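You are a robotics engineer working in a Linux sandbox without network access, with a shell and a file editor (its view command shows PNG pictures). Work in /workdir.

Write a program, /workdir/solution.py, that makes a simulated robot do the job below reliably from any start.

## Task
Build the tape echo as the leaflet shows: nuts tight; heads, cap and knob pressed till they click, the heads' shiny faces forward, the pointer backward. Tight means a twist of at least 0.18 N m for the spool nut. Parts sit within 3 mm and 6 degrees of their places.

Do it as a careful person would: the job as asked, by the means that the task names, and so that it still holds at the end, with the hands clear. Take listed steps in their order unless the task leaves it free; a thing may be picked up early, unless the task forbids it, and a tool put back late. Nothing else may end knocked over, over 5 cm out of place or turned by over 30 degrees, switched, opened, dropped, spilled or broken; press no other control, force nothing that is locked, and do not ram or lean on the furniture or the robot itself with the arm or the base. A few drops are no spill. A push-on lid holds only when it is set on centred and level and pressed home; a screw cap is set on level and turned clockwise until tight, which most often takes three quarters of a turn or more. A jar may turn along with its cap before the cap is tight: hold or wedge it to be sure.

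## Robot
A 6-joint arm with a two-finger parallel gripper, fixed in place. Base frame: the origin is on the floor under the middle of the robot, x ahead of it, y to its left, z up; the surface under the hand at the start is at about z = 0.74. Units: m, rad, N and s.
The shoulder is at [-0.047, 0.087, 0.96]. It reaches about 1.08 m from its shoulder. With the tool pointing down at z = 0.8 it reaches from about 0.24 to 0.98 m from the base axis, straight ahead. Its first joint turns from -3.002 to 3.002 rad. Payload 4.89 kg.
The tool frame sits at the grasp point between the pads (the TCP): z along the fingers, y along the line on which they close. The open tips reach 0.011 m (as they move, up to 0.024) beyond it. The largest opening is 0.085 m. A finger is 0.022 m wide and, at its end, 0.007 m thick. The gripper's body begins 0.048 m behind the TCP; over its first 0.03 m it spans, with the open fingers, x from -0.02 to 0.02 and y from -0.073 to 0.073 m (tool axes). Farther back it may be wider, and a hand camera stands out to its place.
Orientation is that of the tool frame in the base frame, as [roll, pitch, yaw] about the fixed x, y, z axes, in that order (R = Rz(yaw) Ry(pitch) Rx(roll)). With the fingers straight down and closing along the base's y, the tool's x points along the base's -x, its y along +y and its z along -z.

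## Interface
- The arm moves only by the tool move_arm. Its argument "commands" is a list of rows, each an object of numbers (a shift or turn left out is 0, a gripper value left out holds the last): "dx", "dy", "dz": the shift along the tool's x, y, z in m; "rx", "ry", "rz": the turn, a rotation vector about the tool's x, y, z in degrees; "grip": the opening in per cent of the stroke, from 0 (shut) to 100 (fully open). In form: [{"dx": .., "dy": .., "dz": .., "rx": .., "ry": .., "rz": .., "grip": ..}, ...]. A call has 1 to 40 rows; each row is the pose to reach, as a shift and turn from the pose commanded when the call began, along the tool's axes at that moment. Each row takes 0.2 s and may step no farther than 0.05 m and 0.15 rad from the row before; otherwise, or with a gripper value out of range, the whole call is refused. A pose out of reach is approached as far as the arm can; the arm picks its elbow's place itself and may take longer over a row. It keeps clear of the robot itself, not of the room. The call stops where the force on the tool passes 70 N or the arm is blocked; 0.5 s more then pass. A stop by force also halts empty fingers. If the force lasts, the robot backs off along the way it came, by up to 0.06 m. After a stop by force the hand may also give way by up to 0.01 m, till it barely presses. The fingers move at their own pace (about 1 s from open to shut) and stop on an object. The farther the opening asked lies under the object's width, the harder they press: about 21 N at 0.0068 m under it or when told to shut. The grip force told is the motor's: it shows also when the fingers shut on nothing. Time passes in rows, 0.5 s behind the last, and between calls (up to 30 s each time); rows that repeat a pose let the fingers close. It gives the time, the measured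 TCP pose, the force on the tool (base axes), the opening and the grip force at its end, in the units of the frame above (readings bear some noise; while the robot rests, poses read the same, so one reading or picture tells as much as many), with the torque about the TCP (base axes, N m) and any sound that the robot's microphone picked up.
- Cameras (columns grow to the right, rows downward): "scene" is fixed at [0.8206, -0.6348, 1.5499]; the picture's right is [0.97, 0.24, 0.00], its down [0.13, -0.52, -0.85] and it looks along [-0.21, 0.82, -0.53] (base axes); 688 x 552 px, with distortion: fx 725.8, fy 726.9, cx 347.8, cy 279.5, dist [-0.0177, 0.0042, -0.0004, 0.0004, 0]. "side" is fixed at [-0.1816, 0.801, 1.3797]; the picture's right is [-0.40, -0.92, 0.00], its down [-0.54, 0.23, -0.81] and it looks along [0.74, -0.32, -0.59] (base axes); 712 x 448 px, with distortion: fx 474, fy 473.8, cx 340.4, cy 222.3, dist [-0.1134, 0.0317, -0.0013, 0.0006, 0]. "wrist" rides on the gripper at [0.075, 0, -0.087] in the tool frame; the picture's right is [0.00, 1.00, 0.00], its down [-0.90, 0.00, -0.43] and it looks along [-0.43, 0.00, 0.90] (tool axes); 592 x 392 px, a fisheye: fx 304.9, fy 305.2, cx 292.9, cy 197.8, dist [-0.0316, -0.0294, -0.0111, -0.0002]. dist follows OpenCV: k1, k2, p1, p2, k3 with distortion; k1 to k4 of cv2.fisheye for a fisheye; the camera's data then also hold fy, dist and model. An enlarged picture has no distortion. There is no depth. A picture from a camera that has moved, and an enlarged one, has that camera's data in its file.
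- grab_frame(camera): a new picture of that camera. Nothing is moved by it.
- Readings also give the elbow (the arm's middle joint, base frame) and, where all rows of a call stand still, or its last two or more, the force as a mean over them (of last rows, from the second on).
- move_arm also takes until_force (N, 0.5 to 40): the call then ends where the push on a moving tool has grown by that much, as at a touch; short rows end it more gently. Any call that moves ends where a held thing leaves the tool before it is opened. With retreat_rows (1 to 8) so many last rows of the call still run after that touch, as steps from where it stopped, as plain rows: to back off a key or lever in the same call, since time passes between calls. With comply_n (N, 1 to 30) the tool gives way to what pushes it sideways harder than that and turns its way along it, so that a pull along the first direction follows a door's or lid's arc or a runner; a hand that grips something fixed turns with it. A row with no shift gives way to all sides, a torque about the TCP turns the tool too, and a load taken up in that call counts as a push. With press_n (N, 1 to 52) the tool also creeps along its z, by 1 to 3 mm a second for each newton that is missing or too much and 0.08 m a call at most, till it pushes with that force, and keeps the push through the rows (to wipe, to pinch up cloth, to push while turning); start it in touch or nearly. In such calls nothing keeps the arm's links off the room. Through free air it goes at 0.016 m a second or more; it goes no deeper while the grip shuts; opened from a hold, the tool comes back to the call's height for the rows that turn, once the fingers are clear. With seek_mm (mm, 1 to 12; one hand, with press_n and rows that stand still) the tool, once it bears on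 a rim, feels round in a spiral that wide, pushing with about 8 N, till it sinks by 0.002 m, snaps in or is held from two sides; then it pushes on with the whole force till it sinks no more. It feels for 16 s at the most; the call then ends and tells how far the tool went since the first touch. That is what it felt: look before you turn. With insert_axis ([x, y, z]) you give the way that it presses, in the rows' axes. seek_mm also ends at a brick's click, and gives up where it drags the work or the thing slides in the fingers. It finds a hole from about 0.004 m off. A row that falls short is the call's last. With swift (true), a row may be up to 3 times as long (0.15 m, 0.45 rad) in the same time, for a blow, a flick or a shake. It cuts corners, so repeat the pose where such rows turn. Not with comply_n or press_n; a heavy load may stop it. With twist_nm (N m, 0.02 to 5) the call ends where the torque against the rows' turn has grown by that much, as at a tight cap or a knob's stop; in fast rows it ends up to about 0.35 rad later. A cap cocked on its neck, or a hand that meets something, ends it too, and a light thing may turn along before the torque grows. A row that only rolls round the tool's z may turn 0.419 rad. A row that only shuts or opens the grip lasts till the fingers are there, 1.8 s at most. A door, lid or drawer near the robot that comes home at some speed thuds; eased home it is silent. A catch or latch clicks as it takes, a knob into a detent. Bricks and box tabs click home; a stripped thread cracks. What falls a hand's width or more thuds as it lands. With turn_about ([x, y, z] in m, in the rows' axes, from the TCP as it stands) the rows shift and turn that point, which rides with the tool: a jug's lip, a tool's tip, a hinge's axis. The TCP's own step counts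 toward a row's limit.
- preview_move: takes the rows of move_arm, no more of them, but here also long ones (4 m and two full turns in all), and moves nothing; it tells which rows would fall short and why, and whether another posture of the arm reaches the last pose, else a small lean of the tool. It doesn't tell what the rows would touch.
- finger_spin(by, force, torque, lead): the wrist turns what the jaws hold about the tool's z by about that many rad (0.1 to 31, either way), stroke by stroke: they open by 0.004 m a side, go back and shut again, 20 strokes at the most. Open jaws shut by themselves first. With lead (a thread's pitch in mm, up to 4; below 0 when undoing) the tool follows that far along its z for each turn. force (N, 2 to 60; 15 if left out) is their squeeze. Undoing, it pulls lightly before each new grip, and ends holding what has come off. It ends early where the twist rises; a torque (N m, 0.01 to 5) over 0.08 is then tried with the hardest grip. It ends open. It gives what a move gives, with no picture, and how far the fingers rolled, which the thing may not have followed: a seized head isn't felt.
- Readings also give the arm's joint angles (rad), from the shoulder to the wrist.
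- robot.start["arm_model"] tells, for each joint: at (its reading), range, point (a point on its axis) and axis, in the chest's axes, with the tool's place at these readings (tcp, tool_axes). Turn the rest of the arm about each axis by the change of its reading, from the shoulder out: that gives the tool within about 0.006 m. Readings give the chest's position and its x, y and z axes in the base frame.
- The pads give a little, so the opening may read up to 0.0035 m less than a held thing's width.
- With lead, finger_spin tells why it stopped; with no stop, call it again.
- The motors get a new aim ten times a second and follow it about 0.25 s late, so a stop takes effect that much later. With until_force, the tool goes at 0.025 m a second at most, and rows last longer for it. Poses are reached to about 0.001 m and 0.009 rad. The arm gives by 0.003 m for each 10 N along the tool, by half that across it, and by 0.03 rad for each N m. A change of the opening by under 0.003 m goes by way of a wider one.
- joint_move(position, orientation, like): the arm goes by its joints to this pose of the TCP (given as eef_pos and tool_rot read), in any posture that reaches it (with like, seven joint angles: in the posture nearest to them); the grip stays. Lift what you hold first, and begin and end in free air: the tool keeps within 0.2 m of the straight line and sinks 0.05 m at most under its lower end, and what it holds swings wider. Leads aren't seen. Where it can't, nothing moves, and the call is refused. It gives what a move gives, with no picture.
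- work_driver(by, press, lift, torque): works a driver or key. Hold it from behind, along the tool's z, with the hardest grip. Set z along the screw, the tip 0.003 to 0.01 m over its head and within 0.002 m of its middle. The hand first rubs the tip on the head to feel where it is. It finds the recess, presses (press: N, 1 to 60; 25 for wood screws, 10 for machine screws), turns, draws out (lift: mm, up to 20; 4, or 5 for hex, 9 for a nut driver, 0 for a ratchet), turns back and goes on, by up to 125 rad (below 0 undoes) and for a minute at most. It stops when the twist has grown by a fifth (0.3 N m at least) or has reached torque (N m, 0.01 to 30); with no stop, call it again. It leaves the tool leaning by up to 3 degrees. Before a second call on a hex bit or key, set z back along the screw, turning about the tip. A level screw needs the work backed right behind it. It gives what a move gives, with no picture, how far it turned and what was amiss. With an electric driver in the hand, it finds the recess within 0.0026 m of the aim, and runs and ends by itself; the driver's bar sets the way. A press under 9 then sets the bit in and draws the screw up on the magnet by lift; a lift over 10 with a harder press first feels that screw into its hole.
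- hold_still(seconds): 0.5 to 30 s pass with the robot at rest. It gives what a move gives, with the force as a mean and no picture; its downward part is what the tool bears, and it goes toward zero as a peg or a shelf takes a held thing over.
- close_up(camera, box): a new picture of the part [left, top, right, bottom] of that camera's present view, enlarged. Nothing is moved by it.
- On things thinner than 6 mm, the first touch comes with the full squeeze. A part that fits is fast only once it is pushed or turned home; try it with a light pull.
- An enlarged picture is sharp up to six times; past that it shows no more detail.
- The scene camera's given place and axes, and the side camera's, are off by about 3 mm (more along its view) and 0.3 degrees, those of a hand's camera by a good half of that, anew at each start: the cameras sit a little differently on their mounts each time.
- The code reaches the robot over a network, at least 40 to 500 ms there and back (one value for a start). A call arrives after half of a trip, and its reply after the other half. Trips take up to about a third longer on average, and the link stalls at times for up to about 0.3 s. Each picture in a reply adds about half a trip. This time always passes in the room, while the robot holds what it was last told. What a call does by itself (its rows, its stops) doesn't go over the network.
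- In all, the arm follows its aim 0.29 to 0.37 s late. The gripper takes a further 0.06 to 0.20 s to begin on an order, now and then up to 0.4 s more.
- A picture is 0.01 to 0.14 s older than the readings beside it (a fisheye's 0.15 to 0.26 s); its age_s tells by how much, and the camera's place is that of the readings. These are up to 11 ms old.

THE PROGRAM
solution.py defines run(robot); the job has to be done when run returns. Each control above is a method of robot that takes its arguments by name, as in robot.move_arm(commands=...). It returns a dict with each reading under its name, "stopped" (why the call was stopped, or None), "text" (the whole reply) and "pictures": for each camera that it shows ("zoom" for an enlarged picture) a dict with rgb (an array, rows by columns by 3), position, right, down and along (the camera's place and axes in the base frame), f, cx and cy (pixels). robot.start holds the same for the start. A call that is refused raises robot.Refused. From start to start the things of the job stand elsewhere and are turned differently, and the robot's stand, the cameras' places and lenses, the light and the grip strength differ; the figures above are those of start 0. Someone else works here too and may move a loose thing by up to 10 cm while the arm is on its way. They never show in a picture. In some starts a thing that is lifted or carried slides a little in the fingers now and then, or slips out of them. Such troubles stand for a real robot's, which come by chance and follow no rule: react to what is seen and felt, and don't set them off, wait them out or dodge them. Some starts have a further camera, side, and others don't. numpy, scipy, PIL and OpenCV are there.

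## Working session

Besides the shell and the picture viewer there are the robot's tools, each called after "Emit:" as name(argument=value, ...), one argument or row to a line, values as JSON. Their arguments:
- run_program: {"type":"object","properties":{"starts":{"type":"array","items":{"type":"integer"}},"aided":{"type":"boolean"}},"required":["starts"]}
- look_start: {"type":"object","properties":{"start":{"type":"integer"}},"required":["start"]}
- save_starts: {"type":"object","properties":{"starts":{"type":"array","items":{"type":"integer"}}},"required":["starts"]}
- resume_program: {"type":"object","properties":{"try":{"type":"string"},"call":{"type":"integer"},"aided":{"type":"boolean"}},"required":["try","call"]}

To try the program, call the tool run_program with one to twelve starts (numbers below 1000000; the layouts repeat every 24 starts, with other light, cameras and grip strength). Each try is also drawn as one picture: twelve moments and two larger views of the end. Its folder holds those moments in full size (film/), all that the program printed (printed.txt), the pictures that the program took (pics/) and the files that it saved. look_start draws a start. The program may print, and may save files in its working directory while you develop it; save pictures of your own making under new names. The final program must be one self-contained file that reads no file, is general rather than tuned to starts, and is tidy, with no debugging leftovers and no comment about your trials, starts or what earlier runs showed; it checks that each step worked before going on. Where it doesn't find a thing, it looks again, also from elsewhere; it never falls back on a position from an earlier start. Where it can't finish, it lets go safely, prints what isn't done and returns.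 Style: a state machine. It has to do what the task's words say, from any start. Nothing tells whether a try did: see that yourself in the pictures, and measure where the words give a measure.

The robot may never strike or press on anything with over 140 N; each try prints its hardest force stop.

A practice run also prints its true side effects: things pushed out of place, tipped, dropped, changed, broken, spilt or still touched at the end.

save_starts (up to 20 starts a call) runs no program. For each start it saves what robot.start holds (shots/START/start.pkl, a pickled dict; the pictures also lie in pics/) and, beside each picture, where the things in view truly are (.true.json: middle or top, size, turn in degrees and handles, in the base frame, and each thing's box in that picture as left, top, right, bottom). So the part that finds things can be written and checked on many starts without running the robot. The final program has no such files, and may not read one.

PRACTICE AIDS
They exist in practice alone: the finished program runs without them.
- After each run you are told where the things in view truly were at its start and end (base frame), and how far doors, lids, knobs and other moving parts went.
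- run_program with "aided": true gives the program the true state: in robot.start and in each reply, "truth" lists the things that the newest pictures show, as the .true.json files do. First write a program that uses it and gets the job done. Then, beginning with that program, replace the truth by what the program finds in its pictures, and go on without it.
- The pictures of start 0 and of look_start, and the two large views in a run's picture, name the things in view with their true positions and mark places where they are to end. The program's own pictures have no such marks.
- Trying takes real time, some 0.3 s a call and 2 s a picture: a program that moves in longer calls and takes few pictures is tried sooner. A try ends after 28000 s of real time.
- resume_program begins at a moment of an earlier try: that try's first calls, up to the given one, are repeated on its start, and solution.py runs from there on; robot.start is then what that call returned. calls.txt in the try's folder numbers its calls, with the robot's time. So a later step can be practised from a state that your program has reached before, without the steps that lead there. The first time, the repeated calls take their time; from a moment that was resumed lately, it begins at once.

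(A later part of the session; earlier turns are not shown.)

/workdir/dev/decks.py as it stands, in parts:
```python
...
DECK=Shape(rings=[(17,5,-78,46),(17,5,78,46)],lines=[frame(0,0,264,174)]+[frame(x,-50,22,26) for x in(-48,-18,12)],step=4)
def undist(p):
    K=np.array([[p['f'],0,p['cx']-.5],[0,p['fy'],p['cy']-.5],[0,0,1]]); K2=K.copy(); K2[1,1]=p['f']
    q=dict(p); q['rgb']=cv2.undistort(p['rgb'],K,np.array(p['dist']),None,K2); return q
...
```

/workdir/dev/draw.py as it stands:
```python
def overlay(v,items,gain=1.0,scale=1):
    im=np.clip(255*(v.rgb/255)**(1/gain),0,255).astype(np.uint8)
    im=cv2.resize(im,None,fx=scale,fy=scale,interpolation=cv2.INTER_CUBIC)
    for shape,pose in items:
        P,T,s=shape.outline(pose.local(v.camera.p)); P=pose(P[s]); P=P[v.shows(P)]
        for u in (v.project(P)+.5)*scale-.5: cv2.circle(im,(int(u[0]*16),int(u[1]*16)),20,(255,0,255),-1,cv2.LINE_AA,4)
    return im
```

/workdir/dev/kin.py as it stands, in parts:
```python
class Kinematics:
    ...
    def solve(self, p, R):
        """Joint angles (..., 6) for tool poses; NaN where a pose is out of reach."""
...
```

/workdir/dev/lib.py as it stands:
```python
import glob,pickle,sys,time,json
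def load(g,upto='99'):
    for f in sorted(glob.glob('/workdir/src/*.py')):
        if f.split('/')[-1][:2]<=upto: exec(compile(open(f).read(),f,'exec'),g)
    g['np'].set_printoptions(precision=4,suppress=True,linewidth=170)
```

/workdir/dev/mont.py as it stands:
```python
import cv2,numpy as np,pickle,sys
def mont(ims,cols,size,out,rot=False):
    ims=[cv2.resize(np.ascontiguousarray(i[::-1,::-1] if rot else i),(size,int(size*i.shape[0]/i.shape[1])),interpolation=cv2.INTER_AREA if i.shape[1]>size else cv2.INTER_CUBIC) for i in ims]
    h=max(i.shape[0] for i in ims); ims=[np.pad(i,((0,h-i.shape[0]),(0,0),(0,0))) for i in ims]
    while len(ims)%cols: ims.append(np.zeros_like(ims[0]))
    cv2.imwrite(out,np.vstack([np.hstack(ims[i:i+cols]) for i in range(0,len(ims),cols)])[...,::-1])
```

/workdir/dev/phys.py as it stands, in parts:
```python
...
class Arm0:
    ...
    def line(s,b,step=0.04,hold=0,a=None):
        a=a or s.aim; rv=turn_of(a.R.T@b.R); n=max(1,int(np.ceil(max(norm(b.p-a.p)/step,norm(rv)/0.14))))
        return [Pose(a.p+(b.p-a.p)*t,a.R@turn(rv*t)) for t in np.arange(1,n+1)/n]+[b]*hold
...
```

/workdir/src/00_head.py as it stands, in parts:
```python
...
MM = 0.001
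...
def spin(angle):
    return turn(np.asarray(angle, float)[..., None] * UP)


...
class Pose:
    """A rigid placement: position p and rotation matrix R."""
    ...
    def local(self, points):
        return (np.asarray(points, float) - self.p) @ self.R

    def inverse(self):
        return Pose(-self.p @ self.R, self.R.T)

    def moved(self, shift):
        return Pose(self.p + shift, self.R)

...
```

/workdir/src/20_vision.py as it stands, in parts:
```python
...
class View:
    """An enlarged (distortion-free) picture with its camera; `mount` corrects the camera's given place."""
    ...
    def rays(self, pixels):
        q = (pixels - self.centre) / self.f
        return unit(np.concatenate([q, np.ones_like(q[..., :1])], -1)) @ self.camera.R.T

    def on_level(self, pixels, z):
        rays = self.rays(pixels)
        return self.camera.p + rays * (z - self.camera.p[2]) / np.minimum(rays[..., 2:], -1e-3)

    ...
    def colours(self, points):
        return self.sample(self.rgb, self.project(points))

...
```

Emit:
run_program(
  starts=[0,1,2,3,4,5],
  aided=true,
)

```text
start 0: the program crashed; ended at 31 s after 13 calls; force stops 0; side effects: none; picture: runs/012_start0/film.png
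truly, at the start (base frame, m): head cover middle [0.418, 0.792, 0.761], turned 128.0 degrees; guide roller middle [0.898, 0.355, 0.76], turned 162.0 degrees; guide roller middle [0.816, 0.348, 0.76], turned -138.0 degrees; guide roller middle [0.663, 0.212, 0.748], turned -50.0 degrees; capstan sleeve middle [0.809, 0.173, 0.749], turned -30.0 degrees; pinch roller middle [0.733, 0.338, 0.76], turned -165.0 degrees; full spool middle [0.269, 0.676, 0.755], turned -151.0 degrees; empty spool middle [0.781, 0.414, 0.758], turned -45.0 degrees; erase head middle [0.593, 0.346, 0.756], turned 100.0 degrees; record head middle [0.504, 0.73, 0.762], turned 126.0 degrees; play head middle [0.499, 0.824, 0.75], turned -133.0 degrees; roller cap middle [0.837, 0.265, 0.759], turned 133.0 degrees; spool nut middle [0.535, 0.786, 0.746], turned -25.0 degrees; spool nut middle [0.528, 0.284, 0.746], turned -64.0 degrees; speed knob middle [0.878, 0.293, 0.761], turned 48.0 degrees
truly, at the end (base frame, m): head cover middle [0.418, 0.792, 0.761], turned 128.0 degrees; guide roller middle [0.898, 0.355, 0.76], turned 162.0 degrees; guide roller middle [0.816, 0.348, 0.76], turned -138.0 degrees; guide roller middle [0.663, 0.212, 0.748], turned -50.0 degrees; capstan sleeve middle [0.809, 0.173, 0.749], turned -30.0 degrees; pinch roller middle [0.733, 0.338, 0.76], turned -165.0 degrees; full spool middle [0.269, 0.676, 0.755], turned -151.0 degrees; empty spool middle [0.781, 0.414, 0.758], turned -45.0 degrees; erase head middle [0.593, 0.346, 0.756], turned 100.0 degrees; record head middle [0.504, 0.73, 0.762], turned 126.0 degrees; play head middle [0.499, 0.824, 0.75], turned -133.0 degrees; roller cap middle [0.837, 0.265, 0.759], turned 133.0 degrees; spool nut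 middle [0.535, 0.786, 0.746], turned -25.0 degrees; spool nut middle [0.528, 0.284, 0.746], turned -64.0 degrees; speed knob middle [0.878, 0.293, 0.761], turned 48.0 degrees; tape echo deck middle [0.605, 0.506, 0.793], turned -45.0 degrees
begin 2224.2788088321686
hold 10 10.7 5.5
joint 13.4 2.5
5 calls 19.5 4.8
roll 6 21.8 1.4
[0.185, -0.232, 0.0, 2.143, 1.908, 1.569, 2.299]
roll 12 25.2 2.6
[0.185, -0.23, 0.0, 2.143, 1.908, 1.571, -2.628]
roll 6 + grip 27.4 2.3
[0.183, -0.237, 0.0, 2.15, 1.916, 1.571, -0.161] 0.0503
grip 29.0 1.2
grip 30.7 1.2
Traceback (most recent call last):
  File "solution.py", line 195, in run
    r=robot.close_up(camera='wrist',box=[200,100,400,300]); A.note(r); lap('zoom')
                                                            ~~~~~~^^^
  File "solution.py", line 138, in note
    s.r=r; s.pose=Pose(r['eef_pos'],Rotation.from_euler('xyz',r['tool_rot']).as_matrix()); return r
                       ~^^^^^^^^^^^
KeyError: 'eef_pos'

start 1: the program crashed; ended at 31 s after 13 calls; force stops 0; side effects: none; picture: runs/012_start1/film.png
truly, at the start (base frame, m): head cover middle [0.375, 0.728, 0.766], turned -45.0 degrees; guide roller middle [0.845, 0.442, 0.748], turned -145.0 degrees; guide roller middle [0.897, 0.424, 0.748], turned 57.0 degrees; guide roller middle [0.583, 0.354, 0.748], turned 178.0 degrees; capstan sleeve middle [0.524, 0.409, 0.749], turned 32.0 degrees; pinch roller middle [0.784, 0.344, 0.76], turned 4.0 degrees; full spool middle [0.464, 0.809, 0.755], turned 25.0 degrees; empty spool middle [0.655, 0.195, 0.746], turned -85.0 degrees; erase head middle [0.248, 0.739, 0.762], turned -40.0 degrees; record head middle [0.394, 0.853, 0.762], turned 101.0 degrees; play head middle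 [0.449, 0.428, 0.75], turned -44.0 degrees; roller cap middle [0.877, 0.268, 0.749], turned 31.0 degrees; spool nut middle [0.368, 0.799, 0.758], turned -34.0 degrees; spool nut middle [0.789, 0.433, 0.758], turned 21.0 degrees; speed knob middle [0.857, 0.382, 0.761], turned 87.0 degrees; tape echo deck middle [0.569, 0.541, 0.793], turned -45.0 degrees
truly, at the end (base frame, m): head cover middle [0.375, 0.728, 0.766], turned -45.0 degrees; guide roller middle [0.845, 0.442, 0.748], turned -145.0 degrees; guide roller middle [0.897, 0.424, 0.748], turned 57.0 degrees; guide roller middle [0.583, 0.354, 0.748], turned 178.0 degrees; capstan sleeve middle [0.524, 0.409, 0.749], turned 32.0 degrees; pinch roller middle [0.784, 0.344, 0.76], turned 4.0 degrees; full spool middle [0.464, 0.809, 0.755], turned 25.0 degrees; empty spool middle [0.655, 0.195, 0.746], turned -85.0 degrees; erase head middle [0.248, 0.739, 0.762], turned -40.0 degrees; record head middle [0.394, 0.853, 0.762], turned 101.0 degrees; play head middle [0.449, 0.428, 0.75], turned -44.0 degrees; roller cap middle [0.877, 0.268, 0.749], turned 31.0 degrees; spool nut middle [0.368, 0.799, 0.758], turned -34.0 degrees; spool nut middle [0.789, 0.433, 0.758], turned 21.0 degrees; speed knob middle [0.857, 0.382, 0.761], turned 87.0 degrees; tape echo deck middle [0.569, 0.541, 0.793], turned -45.0 degrees
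begin 2222.4227833747864
hold 10 10.8 6.6
joint 12.9 2.2
5 calls 19.2 5.5
roll 6 21.5 1.8
[0.187, -0.23, 0.0, 2.142, 1.906, 1.573, 2.304]
roll 12 25.0 2.7
[0.185, -0.232, 0.0, 2.143, 1.911, 1.571, -2.627]
roll 6 + grip 27.3 2.5
[0.187, -0.234, 0.0, 2.145, 1.913, 1.573, -0.164] 0.0504
grip 29.1 1.4
grip 30.6 1.0
Traceback (most recent call last):
  File "solution.py", line 195, in run
    r=robot.close_up(camera='wrist',box=[200,100,400,300]); A.note(r); lap('zoom')
                                                            ~~~~~~^^^
  File "solution.py", line 138, in note
    s.r=r; s.pose=Pose(r['eef_pos'],Rotation.from_euler('xyz',r['tool_rot']).as_matrix()); return r
                       ~^^^^^^^^^^^
KeyError: 'eef_pos'

start 2: the program crashed; ended at 35 s after 13 calls; force stops 0; side effects: none; picture: runs/012_start2/film.png
truly, at the start (base frame, m): head cover middle [0.503, 0.779, 0.761], turned 81.0 degrees; guide roller middle [0.958, 0.317, 0.748], turned -58.0 degrees; guide roller middle [0.851, 0.134, 0.748], turned 4.0 degrees; guide roller middle [0.85, 0.188, 0.76], turned -40.0 degrees; capstan sleeve middle [0.72, 0.212, 0.748], turned -47.0 degrees; pinch roller middle [0.942, 0.195, 0.748], turned 56.0 degrees; full spool middle [0.548, 0.647, 0.758], turned -45.0 degrees; empty spool middle [0.823, 0.3, 0.758], turned -44.0 degrees; erase head middle [0.387, 0.654, 0.762], turned -143.0 degrees; record head middle [0.561, 0.363, 0.75], turned 93.0 degrees; play head middle [0.52, 0.588, 0.762], turned 99.0 degrees; roller cap middle [0.53, 0.407, 0.747], turned -16.0 degrees; spool nut middle [0.268, 0.487, 0.746], turned 23.0 degrees; spool nut middle [0.743, 0.141, 0.746], turned 82.0 degrees; speed knob middle [0.973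, 0.25, 0.753], turned -145.0 degrees
truly, at the end (base frame, m): head cover middle [0.503, 0.779, 0.761], turned 81.0 degrees; guide roller middle [0.958, 0.317, 0.748], turned -58.0 degrees; guide roller middle [0.851, 0.134, 0.748], turned 4.0 degrees; guide roller middle [0.85, 0.188, 0.76], turned -40.0 degrees; capstan sleeve middle [0.72, 0.212, 0.748], turned -47.0 degrees; pinch roller middle [0.942, 0.195, 0.748], turned 56.0 degrees; full spool middle [0.548, 0.647, 0.758], turned -45.0 degrees; empty spool middle [0.823, 0.3, 0.758], turned -44.0 degrees; erase head middle [0.387, 0.654, 0.762], turned -143.0 degrees; record head middle [0.561, 0.363, 0.75], turned 93.0 degrees; play head middle [0.52, 0.588, 0.762], turned 99.0 degrees; roller cap middle [0.53, 0.407, 0.747], turned -16.0 degrees; spool nut middle [0.268, 0.487, 0.746], turned 23.0 degrees; spool nut middle [0.743, 0.141, 0.746], turned 82.0 degrees; speed knob middle [0.973, 0.25, 0.753], turned -145.0 degrees; tape echo deck middle [0.64, 0.47, 0.793], turned -45.0 degrees
begin 2259.3771584033966
hold 10 10.8 4.7
joint 15.4 3.9
5 calls 22.3 5.7
roll 6 24.7 2.6
[0.183, -0.232, 0.0, 2.145, 1.911, 1.569, 2.295]
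roll 12 28.2 2.8
[0.187, -0.23, 0.0, 2.145, 1.913, 1.573, -2.621]
roll 6 + grip 30.6 2.6
[0.187, -0.234, 0.0, 2.149, 1.916, 1.571, -0.164] 0.0507
grip 32.4 1.4
grip 34.0 1.0
Traceback (most recent call last):
  File "solution.py", line 195, in run
    r=robot.close_up(camera='wrist',box=[200,100,400,300]); A.note(r); lap('zoom')
                                                            ~~~~~~^^^
  File "solution.py", line 138, in note
    s.r=r; s.pose=Pose(r['eef_pos'],Rotation.from_euler('xyz',r['tool_rot']).as_matrix()); return r
                       ~^^^^^^^^^^^
KeyError: 'eef_pos'

start 3: the program crashed; ended at 33 s after 13 calls; force stops 0; side effects: none; picture: runs/012_start3/film.png
truly, at the start (base frame, m): head cover middle [0.357, 0.651, 0.761], turned -108.0 degrees; guide roller middle [0.83, 0.305, 0.76], turned 154.0 degrees; guide roller middle [0.79, 0.168, 0.748], turned 25.0 degrees; guide roller middle [0.941, 0.317, 0.76], turned -176.0 degrees; capstan sleeve middle [0.88, 0.395, 0.761], turned -171.0 degrees; pinch roller middle [0.725, 0.227, 0.748], turned -122.0 degrees; full spool middle [0.523, 0.658, 0.758], turned 62.0 degrees; empty spool middle [0.941, 0.197, 0.746], turned 2.0 degrees; erase head middle [0.538, 0.757, 0.762], turned -18.0 degrees; record head middle [0.489, 0.764, 0.762], turned -108.0 degrees; play head middle [0.571, 0.711, 0.762], turned -17.0 degrees; roller cap middle [0.868, 0.157, 0.747], turned 123.0 degrees; spool nut middle [0.59, 0.817, 0.746], turned -117.0 degrees; spool nut middle [0.836, 0.436, 0.758], turned 32.0 degrees; speed knob middle [0.825, 0.245, 0.761], turned -171.0 degrees
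truly, at the end (base frame, m): head cover middle [0.357, 0.651, 0.761], turned -108.0 degrees; guide roller middle [0.83, 0.305, 0.76], turned 154.0 degrees; guide roller middle [0.79, 0.168, 0.748], turned 25.0 degrees; guide roller middle [0.941, 0.317, 0.76], turned -176.0 degrees; capstan sleeve middle [0.88, 0.395, 0.761], turned -171.0 degrees; pinch roller middle [0.725, 0.227, 0.748], turned -122.0 degrees; full spool middle [0.523, 0.658, 0.758], turned 62.0 degrees; empty spool middle [0.941, 0.197, 0.746], turned 2.0 degrees; erase head middle [0.538, 0.757, 0.762], turned -18.0 degrees; record head middle [0.489, 0.764, 0.762], turned -108.0 degrees; play head middle [0.571, 0.711, 0.762], turned -17.0 degrees; roller cap middle [0.868, 0.157, 0.747], turned 123.0 degrees; spool nut middle [0.59, 0.817, 0.746], turned -117.0 degrees; spool nut middle [0.836, 0.436, 0.758], turned 32.0 degrees; speed knob middle [0.825, 0.245, 0.761], turned -171.0 degrees
begin 2254.655804872513
hold 10 10.7 4.6
joint 15.1 3.7
5 calls 21.3 4.7
roll 6 23.6 1.7
[0.187, -0.23, 0.0, 2.145, 1.913, 1.569, 2.297]
roll 12 27.1 3.2
[0.187, -0.232, 0.0, 2.145, 1.909, 1.573, -2.623]
roll 6 + grip 29.4 1.9
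[0.187, -0.232, 0.0, 2.147, 1.915, 1.571, -0.161] 0.0503
grip 31.1 1.8
grip 32.5 0.9
Traceback (most recent call last):
  File "solution.py", line 195, in run
    r=robot.close_up(camera='wrist',box=[200,100,400,300]); A.note(r); lap('zoom')
                                                            ~~~~~~^^^
  File "solution.py", line 138, in note
    s.r=r; s.pose=Pose(r['eef_pos'],Rotation.from_euler('xyz',r['tool_rot']).as_matrix()); return r
                       ~^^^^^^^^^^^
KeyError: 'eef_pos'

start 4: the program crashed; ended at 29 s after 13 calls; force stops 0; side effects: none; picture: runs/012_start4/film.png
truly, at the start (base frame, m): head cover middle [0.481, 0.622, 0.766], turned -45.0 degrees; guide roller middle [0.984, 0.189, 0.748], turned 30.0 degrees; guide roller middle [0.846, 0.259, 0.76], turned 80.0 degrees; guide roller middle [0.954, 0.114, 0.748], turned 155.0 degrees; capstan sleeve middle [0.996, 0.238, 0.761], turned -1.0 degrees; pinch roller middle [0.95, 0.257, 0.76], turned 180.0 degrees; full spool middle [0.327, 0.542, 0.746], turned -44.0 degrees; empty spool middle [0.686, 0.112, 0.746], turned 173.0 degrees; erase head middle [0.576, 0.636, 0.762], turned 73.0 degrees; record head middle [0.553, 0.574, 0.762], turned 45.0 degrees; play head middle [0.595, 0.588, 0.762], turned 26.0 degrees; roller cap middle [0.647, 0.261, 0.747], turned -75.0 degrees; spool nut middle [0.546, 0.696, 0.758], turned -72.0 degrees; spool nut middle [0.781, 0.119, 0.746], turned 56.0 degrees; speed knob middle [0.815, 0.193, 0.761], turned -17.0 degrees
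truly, at the end (base frame, m): head cover middle [0.481, 0.622, 0.766], turned -45.0 degrees; guide roller middle [0.984, 0.189, 0.748], turned 30.0 degrees; guide roller middle [0.846, 0.259, 0.76], turned 80.0 degrees; guide roller middle [0.954, 0.114, 0.748], turned 155.0 degrees; capstan sleeve middle [0.996, 0.238, 0.761], turned -1.0 degrees; pinch roller middle [0.95, 0.257, 0.76], turned 180.0 degrees; full spool middle [0.327, 0.542, 0.746], turned -44.0 degrees; empty spool middle [0.686, 0.112, 0.746], turned 173.0 degrees; erase head middle [0.576, 0.636, 0.762], turned 73.0 degrees; record head middle [0.553, 0.574, 0.762], turned 45.0 degrees; play head middle [0.595, 0.588, 0.762], turned 26.0 degrees; roller cap middle [0.647, 0.261, 0.747], turned -75.0 degrees; spool nut middle [0.546, 0.696, 0.758], turned -72.0 degrees; spool nut middle [0.781, 0.119, 0.746], turned 56.0 degrees; speed knob middle [0.815, 0.193, 0.761], turned -17.0 degrees; tape echo deck middle [0.675, 0.435, 0.793], turned -45.0 degrees
begin 2222.2101542949677
hold 10 10.6 5.7
joint 13.9 3.0
5 calls 18.9 4.7
roll 6 21.0 1.5
[0.182, -0.234, 0.0, 2.142, 1.906, 1.569, 2.297]
roll 12 24.1 2.4
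[0.187, -0.232, 0.0, 2.143, 1.909, 1.571, -2.621]
roll 6 + grip 26.1 2.3
[0.187, -0.236, 0.0, 2.149, 1.915, 1.573, -0.164] 0.0503
grip 27.5 0.9
grip 28.7 1.0
Traceback (most recent call last):
  File "solution.py", line 195, in run
    r=robot.close_up(camera='wrist',box=[200,100,400,300]); A.note(r); lap('zoom')
                                                            ~~~~~~^^^
  File "solution.py", line 138, in note
    s.r=r; s.pose=Pose(r['eef_pos'],Rotation.from_euler('xyz',r['tool_rot']).as_matrix()); return r
                       ~^^^^^^^^^^^
KeyError: 'eef_pos'

start 5: the program crashed; ended at 27 s after 13 calls; force stops 0; side effects: none; picture: runs/012_start5/film.png
truly, at the start (base frame, m): head cover middle [0.41, 0.693, 0.766], turned -45.0 degrees; guide roller middle [0.852, 0.32, 0.76], turned 119.0 degrees; guide roller middle [0.895, 0.205, 0.748], turned 80.0 degrees; guide roller middle [0.794, 0.292, 0.76], turned -135.0 degrees; capstan sleeve middle [0.923, 0.272, 0.749], turned 4.0 degrees; pinch roller middle [0.916, 0.354, 0.756], turned -69.0 degrees; full spool middle [0.412, 0.851, 0.755], turned 170.0 degrees; empty spool middle [0.658, 0.26, 0.746], turned 136.0 degrees; erase head middle [0.323, 0.745, 0.762], turned 46.0 degrees; record head middle [0.531, 0.811, 0.75], turned -139.0 degrees; play head middle [0.532, 0.387, 0.75], turned 36.0 degrees; roller cap middle [0.743, 0.24, 0.759], turned -161.0 degrees; spool nut middle [0.325, 0.638, 0.758], turned -105.0 degrees; spool nut middle [0.532, 0.32, 0.746], turned 66.0 degrees; speed knob middle [0.684, 0.202, 0.749], turned -128.0 degrees; tape echo deck middle [0.605, 0.506, 0.793], turned -45.0 degrees
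truly, at the end (base frame, m): head cover middle [0.41, 0.693, 0.766], turned -45.0 degrees; guide roller middle [0.852, 0.32, 0.76], turned 119.0 degrees; guide roller middle [0.895, 0.205, 0.748], turned 80.0 degrees; guide roller middle [0.794, 0.292, 0.76], turned -135.0 degrees; capstan sleeve middle [0.923, 0.272, 0.749], turned 4.0 degrees; pinch roller middle [0.916, 0.354, 0.756], turned -69.0 degrees; full spool middle [0.412, 0.851, 0.755], turned 170.0 degrees; empty spool middle [0.658, 0.26, 0.746], turned 136.0 degrees; erase head middle [0.323, 0.745, 0.762], turned 46.0 degrees; record head middle [0.531, 0.811, 0.75], turned -139.0 degrees; play head middle [0.532, 0.387, 0.75], turned 36.0 degrees; roller cap middle [0.743, 0.24, 0.759], turned -161.0 degrees; spool nut middle [0.325, 0.638, 0.758], turned -105.0 degrees; spool nut middle [0.532, 0.32, 0.746], turned 66.0 degrees; speed knob middle [0.684, 0.202, 0.749], turned -128.0 degrees; tape echo deck middle [0.605, 0.506, 0.793], turned -45.0 degrees
begin 2221.4529197216034
hold 10 10.6 5.3
joint 12.8 2.5
5 calls 17.5 4.4
roll 6 19.4 1.5
[0.187, -0.232, 0.0, 2.145, 1.911, 1.571, 2.302]
roll 12 22.6 2.5
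[0.183, -0.234, 0.0, 2.147, 1.911, 1.567, -2.63]
roll 6 + grip 24.6 2.3
[0.187, -0.234, 0.0, 2.147, 1.913, 1.574, -0.159] 0.0503
grip 25.9 1.1
grip 27.3 1.0
Traceback (most recent call last):
  File "solution.py", line 195, in run
    r=robot.close_up(camera='wrist',box=[200,100,400,300]); A.note(r); lap('zoom')
                                                            ~~~~~~^^^
  File "solution.py", line 138, in note
    s.r=r; s.pose=Pose(r['eef_pos'],Rotation.from_euler('xyz',r['tool_rot']).as_matrix()); return r
                       ~^^^^^^^^^^^
KeyError: 'eef_pos'
```

```bash
cd /workdir; for s in 0 1 2 3 4 5; do cat runs/012_start$s/printed.txt | tr '\n' ';'; echo; done
```

```text
(no output)
```

```bash
cd /workdir; cat > /tmp/m.py <<'EOF'
import sys;sys.path.insert(0,'/workdir/dev')
from decks import *
x=np.load('/workdir/dev/cal0.npy'); deck=Pose(x[6:9],spin(x[9]))
d=pickle.load(open('/workdir/shots/0/start.pkl','rb'))
ims=[]
for c in ('scene','side'):
    v=View(undist(d['pictures'][c]),Pose())
    ps=fit(DECK,deck,[v],np.array([12,10,8,6,4,3,2,2])*MM,np.array([0,0,1e3,1e3,1e3,0])); print(c,deck.local(ps.p)*1000)
    ims.append(cv2.resize(v.rgb.astype('u1'),None,fx=1.4,fy=1.4))
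h=max(i.shape[0] for i in ims)
cv2.imwrite('/workdir/pics/a.png',np.hstack([np.pad(i,((0,h-i.shape[0]),(0,0),(0,0))) for i in ims])[...,::-1])
EOF
python3 /tmp/m.py
```

```text
scene [-5.6997 -0.1044  0.0007]
side [-0.9137  0.7782  0.0006]
```

View /workdir/pics/a.png

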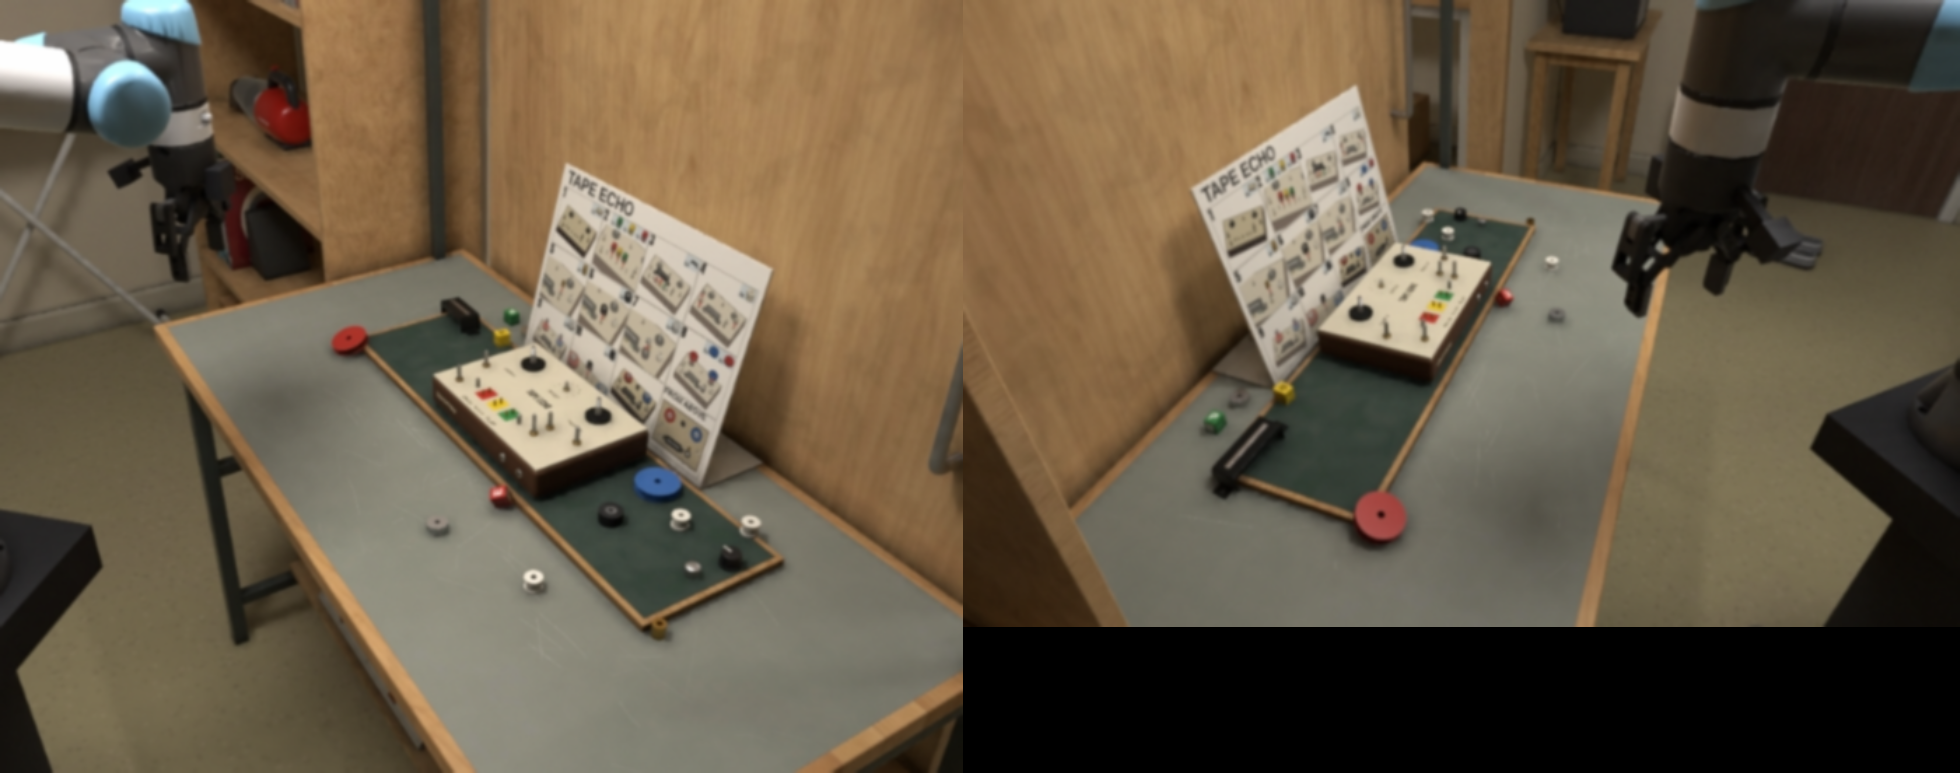

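```bash
cd /workdir; cat > /tmp/m.py <<'EOF'
import sys;sys.path.insert(0,'/workdir/dev')
from decks import *
x=np.load('/workdir/dev/cal0.npy'); deck=Pose(x[6:9],spin(x[9]))
d=pickle.load(open('/workdir/shots/0/start.pkl','rb'))
V=[View(undist(d['pictures'][c]),Pose()) for c in ('scene','side')]
V[0].camera=V[0].camera.moved(deck.R@[.0057,0,0])
def tri(a,b):
    A=np.zeros((3,3));B=np.zeros(3)
    for v,u in zip(V,(np.array(a)/1.4,(np.array(b)-[963,0])/1.4)):
        r=v.rays(u); M=np.eye(3)-np.outer(r,r); A+=M; B+=M@v.camera.p
    return (deck.local(np.linalg.solve(A,B))*1000).round()
print('TL',tri((566,163),(1191,187)),'TR',tri((772,269),(1357,86)))
for n,k,u,z in [('BR',0,(700,483),.742),('base R',0,(761,466),.742),('BL',1,(1274-963,384),.742),('base L',1,(1212-963,371),.742),('board FR',0,(644,626),.752),('board BR',0,(784,560),.752),('board FR',1,(1536-963,224),.752),('table BL',0,(463,251),.74),('table FL',0,(155,326),.74),('post',0,(437,257),.74),('post',1,(1446-963,167),.74)]:
    print(n,(deck.local(V[k].on_level(np.array(u)/1.4,z))*1000).round())
EOF
python3 /tmp/m.py; python3 - <<'EOF'
import sys;sys.path.insert(0,'/workdir/dev')
from mont import *
L=pickle.load(open('/workdir/runs/007_start0/log.pkl','rb'))[0]
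print([(i,l['tag'],l['gap']) for i,l in enumerate(L)])
mont([l['rgb'] for l in L if l['tag']=='hand'],4,450,'/workdir/pics/a.png')
EOF
```

```text
TL [-210.  183.  238.] TR [210. 184. 236.]
BR [199. 128. -60.]
base R [212. 223. -60.]
BL [-200.  127.  -60.]
base L [-209.  226.  -60.]
board FR [ 372. -101.  -50.]
board BR [371. 105. -50.]
board FR [ 376. -101.  -50.]
table BL [-595.  224.  -62.]
table FL [-597. -365.  -62.]
post [-597.  168.  -62.]
post [589. 170. -62.]
[(0, 'fing', 0.085), (1, 'hand', 0.085), (2, 'hand', 0.085), (3, 'fing', 0.0593), (4, 'fing', 0.0424), (5, 'fing', 0.03), (6, 'hand', 0.03), (7, 'hand', 0.0303), (8, 'fing', 0.0174), (9, 'fing', 0.0002)]
```

View /workdir/pics/a.png

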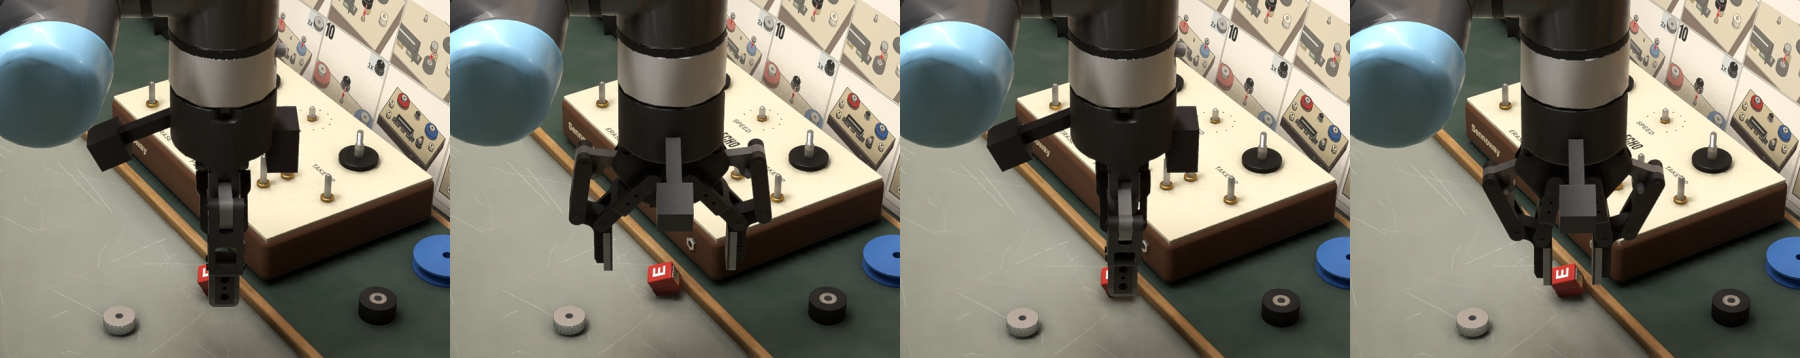

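```bash
cd /workdir; df -h . | tail -1; cat dev/cal0.py | head -40; ls runs/011_start0/pics | head -8; cat runs/011_start0/pics/*zoom.json | head -c 700; echo; python3 - <<'EOF'
import sys;sys.path.insert(0,'/workdir/dev')
from lib import *; load(globals(),'20')
for s in range(24):
    d=pickle.load(open(f'/workdir/shots/{s}/start.pkl','rb')); w=d['pictures']['wrist']
    T=Pose(d['eef_pos'],Rotation.from_euler('xyz',d['tool_rot']).as_matrix()); C=T.inverse()@Pose(w['position'],np.array([w['right'],w['down'],w['along']]).T)
    if s%2==0: print(s,(C.p*1000).round(1),C.R[:,2].round(3),round(w['f']),w['rgb'].shape[:2],np.round(d['eef_pos'],2),np.round(d['chest position'],3),list(d['pictures']),d['pictures']['scene']['rgb'].shape[:2])
print(d.keys())
EOF
```

```text
/dev/vda        252G  1.8G   80G   3% /
import sys;sys.path.insert(0,'/workdir/dev')
from vis0 import *
from mont import mont
np.set_printoptions(precision=5,suppress=True,linewidth=150)
L,_=pickle.load(open('/workdir/runs/005_start0/log.pkl','rb'))
for l in L: l['im']=cv2.GaussianBlur(l['rgb'].astype(np.float32),(0,0),.8)
def rect(cx,cy,w,h,n):
    t=np.linspace(-.42,.42,n); P=[];T=[]
    for s in(-1,1):
        P+= [[cx+s*w/2,cy+a*h,0] for a in t]+[[cx+a*w,cy+s*h/2,0] for a in t]; T+=[[0,1,0]]*n+[[1,0,0]]*n
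    return np.array(P),np.array(T,float)
def model(g):
    m=[rect(g[0]+k*g[1],g[2],g[3],g[4],8) for k in(-1,0,1)]+[rect(0,0,g[5],g[6],30)]
    return np.vstack([a for a,b in m]),np.vstack([b for a,b in m])
x=np.r_[np.zeros(6),0.605,0.506,0.797,-np.pi/4,-.018,.03,-.051,.022,.026,.266,.176,0,0]
def pts(x):
    P,T=model(x[10:17]); R=Rz(x[9])@Rot.from_rotvec([x[17],x[18],0]).as_matrix(); return x[6:9]+P@R.T,T@R.T
for rng in (.004,.003,.002,.001,.0007,.0007):
    P,T=pts(x); obs=[]
    for l in L:
        uv=proj(l,P,x[:6]); t=proj(l,P+T*1e-4,x[:6])-uv; t/=np.linalg.norm(t,axis=1)[:,None]; n=np.c_[-t[:,1],t[:,0]]
        d=np.linalg.norm(P-l['position'],axis=1).mean(); r=max(3,rng*l['f']/d)
        ok=np.where((uv.min(1)>r)&(uv.max(1)<591-r))[0]
        if len(ok)<4: continue
        s,b=search(l['im'],uv[ok],n[ok],r); k=b>10
        obs.append((l,ok[k],(uv[ok]+n[ok]*s[:,None])[k],n[ok][k],d/l['f']*1000))
    def res(x):
        P,_=pts(x); return np.concatenate([((proj(l,P[i],x[:6])-q)*n).sum(1)*w for l,i,q,n,w in obs])
    o=least_squares(res,x,loss='cauchy',f_scale=rng*150,x_scale=1e-3); x=o.x
    print(rng,np.median(abs(o.fun)),len(o.fun)); print(x)
P,_=pts(x)
for l,i,q,n,w in obs:
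    e=((proj(l,P[i],x[:6])-q)*n).sum(1)*w
    a=least_squares(lambda a:e-n@a,[0,0],loss='cauchy',f_scale=.1)
    print(l['tag'],len(e),np.median(abs(e)).round(3),a.x.round(3),np.median(abs(a.fun)).round(3))
np.save('/workdir/dev/cal0.npy',x)
print('--- fixed geometry')
x0=x.copy(); G=np.array([-.018,.03,-.05,.022,.026,.264,.174,0,0])
def full(y,extra):
    xx=np.r_[y[:10],G]; P,_=pts(xx); out=[]
000_scene.json
000_scene.png
000_side.json
000_side.png
000_wrist.json
000_wrist.png
018_zoom.json
018_zoom.png
{"position": [0.5045, 0.5337, 0.9298], "right": [0.7065, 0.7077, 0.0039], "down": [0.6382, -0.6395, 0.4287], "along": [0.3058, -0.3005, -0.9034], "f": 1271.5, "cx": 297.6, "cy": 116.7, "age_s": 0.163}{"position": [0.5042, 0.5343, 0.9134], "right": [0.7065, 0.7077, 0.003], "down": [0.6385, -0.6394, 0.4284], "along": [0.305, -0.3008, -0.9036], "f": 1099.4, "cx": 303.8, "cy": 44.8, "age_s": 0.164}{"position": [0.5036, 0.5343, 0.9398], "right": [0.7067, 0.7076, 0.0037], "down": [0.6381, -0.6394, 0.4292], "along": [0.306, -0.301, -0.9033], "f": 1374.3, "cx": 297.8, "cy": 157.5, "age_s": 0.172}{"position": [0.6237, 0.3636, 0.949], "right": [-0.7104, 0.7038, -0.0012], "down": [0.6353, 0.642, 0.4291
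0 [ 74.4  -0.1 -87.5] [-0.429 -0.001  0.903] 305 (392, 592) [0.2  0.39 1.02] [ 0.   -0.    0.96] ['scene', 'wrist', 'side'] (552, 688)
2 [ 74.7   0.3 -87. ] [-0.43   0.     0.903] 305 (392, 592) [0.06 0.6  1.1 ] [-0.   -0.    0.96] ['scene', 'wrist', 'side'] (552, 688)
4 [ 74.7  -0.6 -87. ] [-0.43   0.001  0.903] 305 (392, 592) [0.18 0.53 1.06] [-0.    0.    0.96] ['scene', 'wrist', 'side'] (552, 688)
6 [ 75.4  -0.8 -87.3] [-0.429  0.001  0.903] 305 (392, 592) [0.09 0.45 1.09] [-0.    0.    0.96] ['scene', 'wrist', 'side'] (552, 688)
8 [ 74.4   0.1 -86.8] [-0.43   0.     0.903] 305 (392, 592) [0.53 0.17 1.09] [0.   0.   0.96] ['scene', 'wrist', 'side'] (552, 688)
10 [ 74.9  -0.4 -87.2] [-0.43   0.001  0.903] 305 (392, 592) [0.11 0.57 1.03] [0.   0.   0.96] ['scene', 'wrist', 'side'] (552, 688)
12 [ 74.8  -0.5 -86.9] [-0.431 -0.001  0.902] 305 (392, 592) [0.17 0.54 1.03] [-0.    0.    0.96] ['scene', 'wrist', 'side'] (552, 688)
14 [ 74.3   0.  -87. ] [-0.43  -0.     0.903] 305 (392, 592) [0.13 0.43 1.06] [-0.   -0.    0.96] ['scene', 'wrist', 'side'] (552, 688)
16 [ 74.5   0.1 -87.1] [-0.43   0.001  0.903] 305 (392, 592) [0.53 0.14 1.02] [-0.    0.    0.96] ['scene', 'wrist', 'side'] (552, 688)
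18 [ 74.5  -0.5 -87.1] [-0.43  -0.001  0.903] 305 (392, 592) [0.29 0.51 1.1 ] [0.   0.   0.96] ['scene', 'wrist', 'side'] (552, 688)
20 [ 74.4   0.3 -87.1] [-0.431 -0.003  0.902] 305 (392, 592) [ 0.49 -0.2   1.09] [-0.    0.    0.96] ['scene', 'wrist', 'side'] (552, 688)
22 [ 74.6   0.3 -87.2] [-0.43  -0.     0.903] 305 (392, 592) [0.56 0.07 1.02] [-0.    0.    0.96] ['scene', 'wrist', 'side'] (552, 688)
dict_keys(['stopped', 'text', 't', 'eef_pos', 'tool_rot', 'ft_force', 'torque', 'finger_gap', 'gripper_force', 'joint angles', 'elbow', 'chest position', 'chest axes', 'pictures', 'arm_model'])
```

```bash
cd /workdir; cat > /tmp/m.py <<'EOF'
import sys;sys.path.insert(0,'/workdir/dev')
from lib import *; load(globals(),'20')
from mont import mont
L=pickle.load(open('/workdir/runs/007_start0/log.pkl','rb'))[0]
ims=[]
for i,plane in ((5,0),(2,0),(1,1)):
    l=L[i]; v=View(l,Pose()); T=Pose(l['eef'],Rotation.from_euler('xyz',l['rot']).as_matrix())
    print(T.local(v.camera.p),l['f'])
    if i==5: a,b=np.meshgrid(np.arange(-70,70,.2),np.arange(-90,50,.2)); st=50
    else: a,b=np.meshgrid(np.arange(-140,140,.4),np.arange(-230,50,.4)); st=50
    P=np.stack([0*a,a,b] if plane==0 else [a,0*a,b],-1)*MM
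    im=(255*(v.colours(T(P))/255)**.5).astype('u1').copy()
    for k in range(0,700,st): cv2.line(im,(k,0),(k,700),(0,0,255),1); cv2.line(im,(0,k),(700,k),(0,0,255),1); cv2.putText(im,'%d'%round(a[0,k]),(k+2,12),0,.4,(255,255,0)); cv2.putText(im,'%d'%round(b[k,0]),(2,k-2),0,.4,(255,255,0))
    ims.append(im)
mont(ims,3,640,'/workdir/pics/a.png')
EOF
python3 /tmp/m.py
```

```text
[ 0.075  -0.0006 -0.0872] 401.0
[ 0.9061  0.0375 -0.6898] 2314.3
[ 0.0381 -0.9033 -0.6914] 2314.3
```

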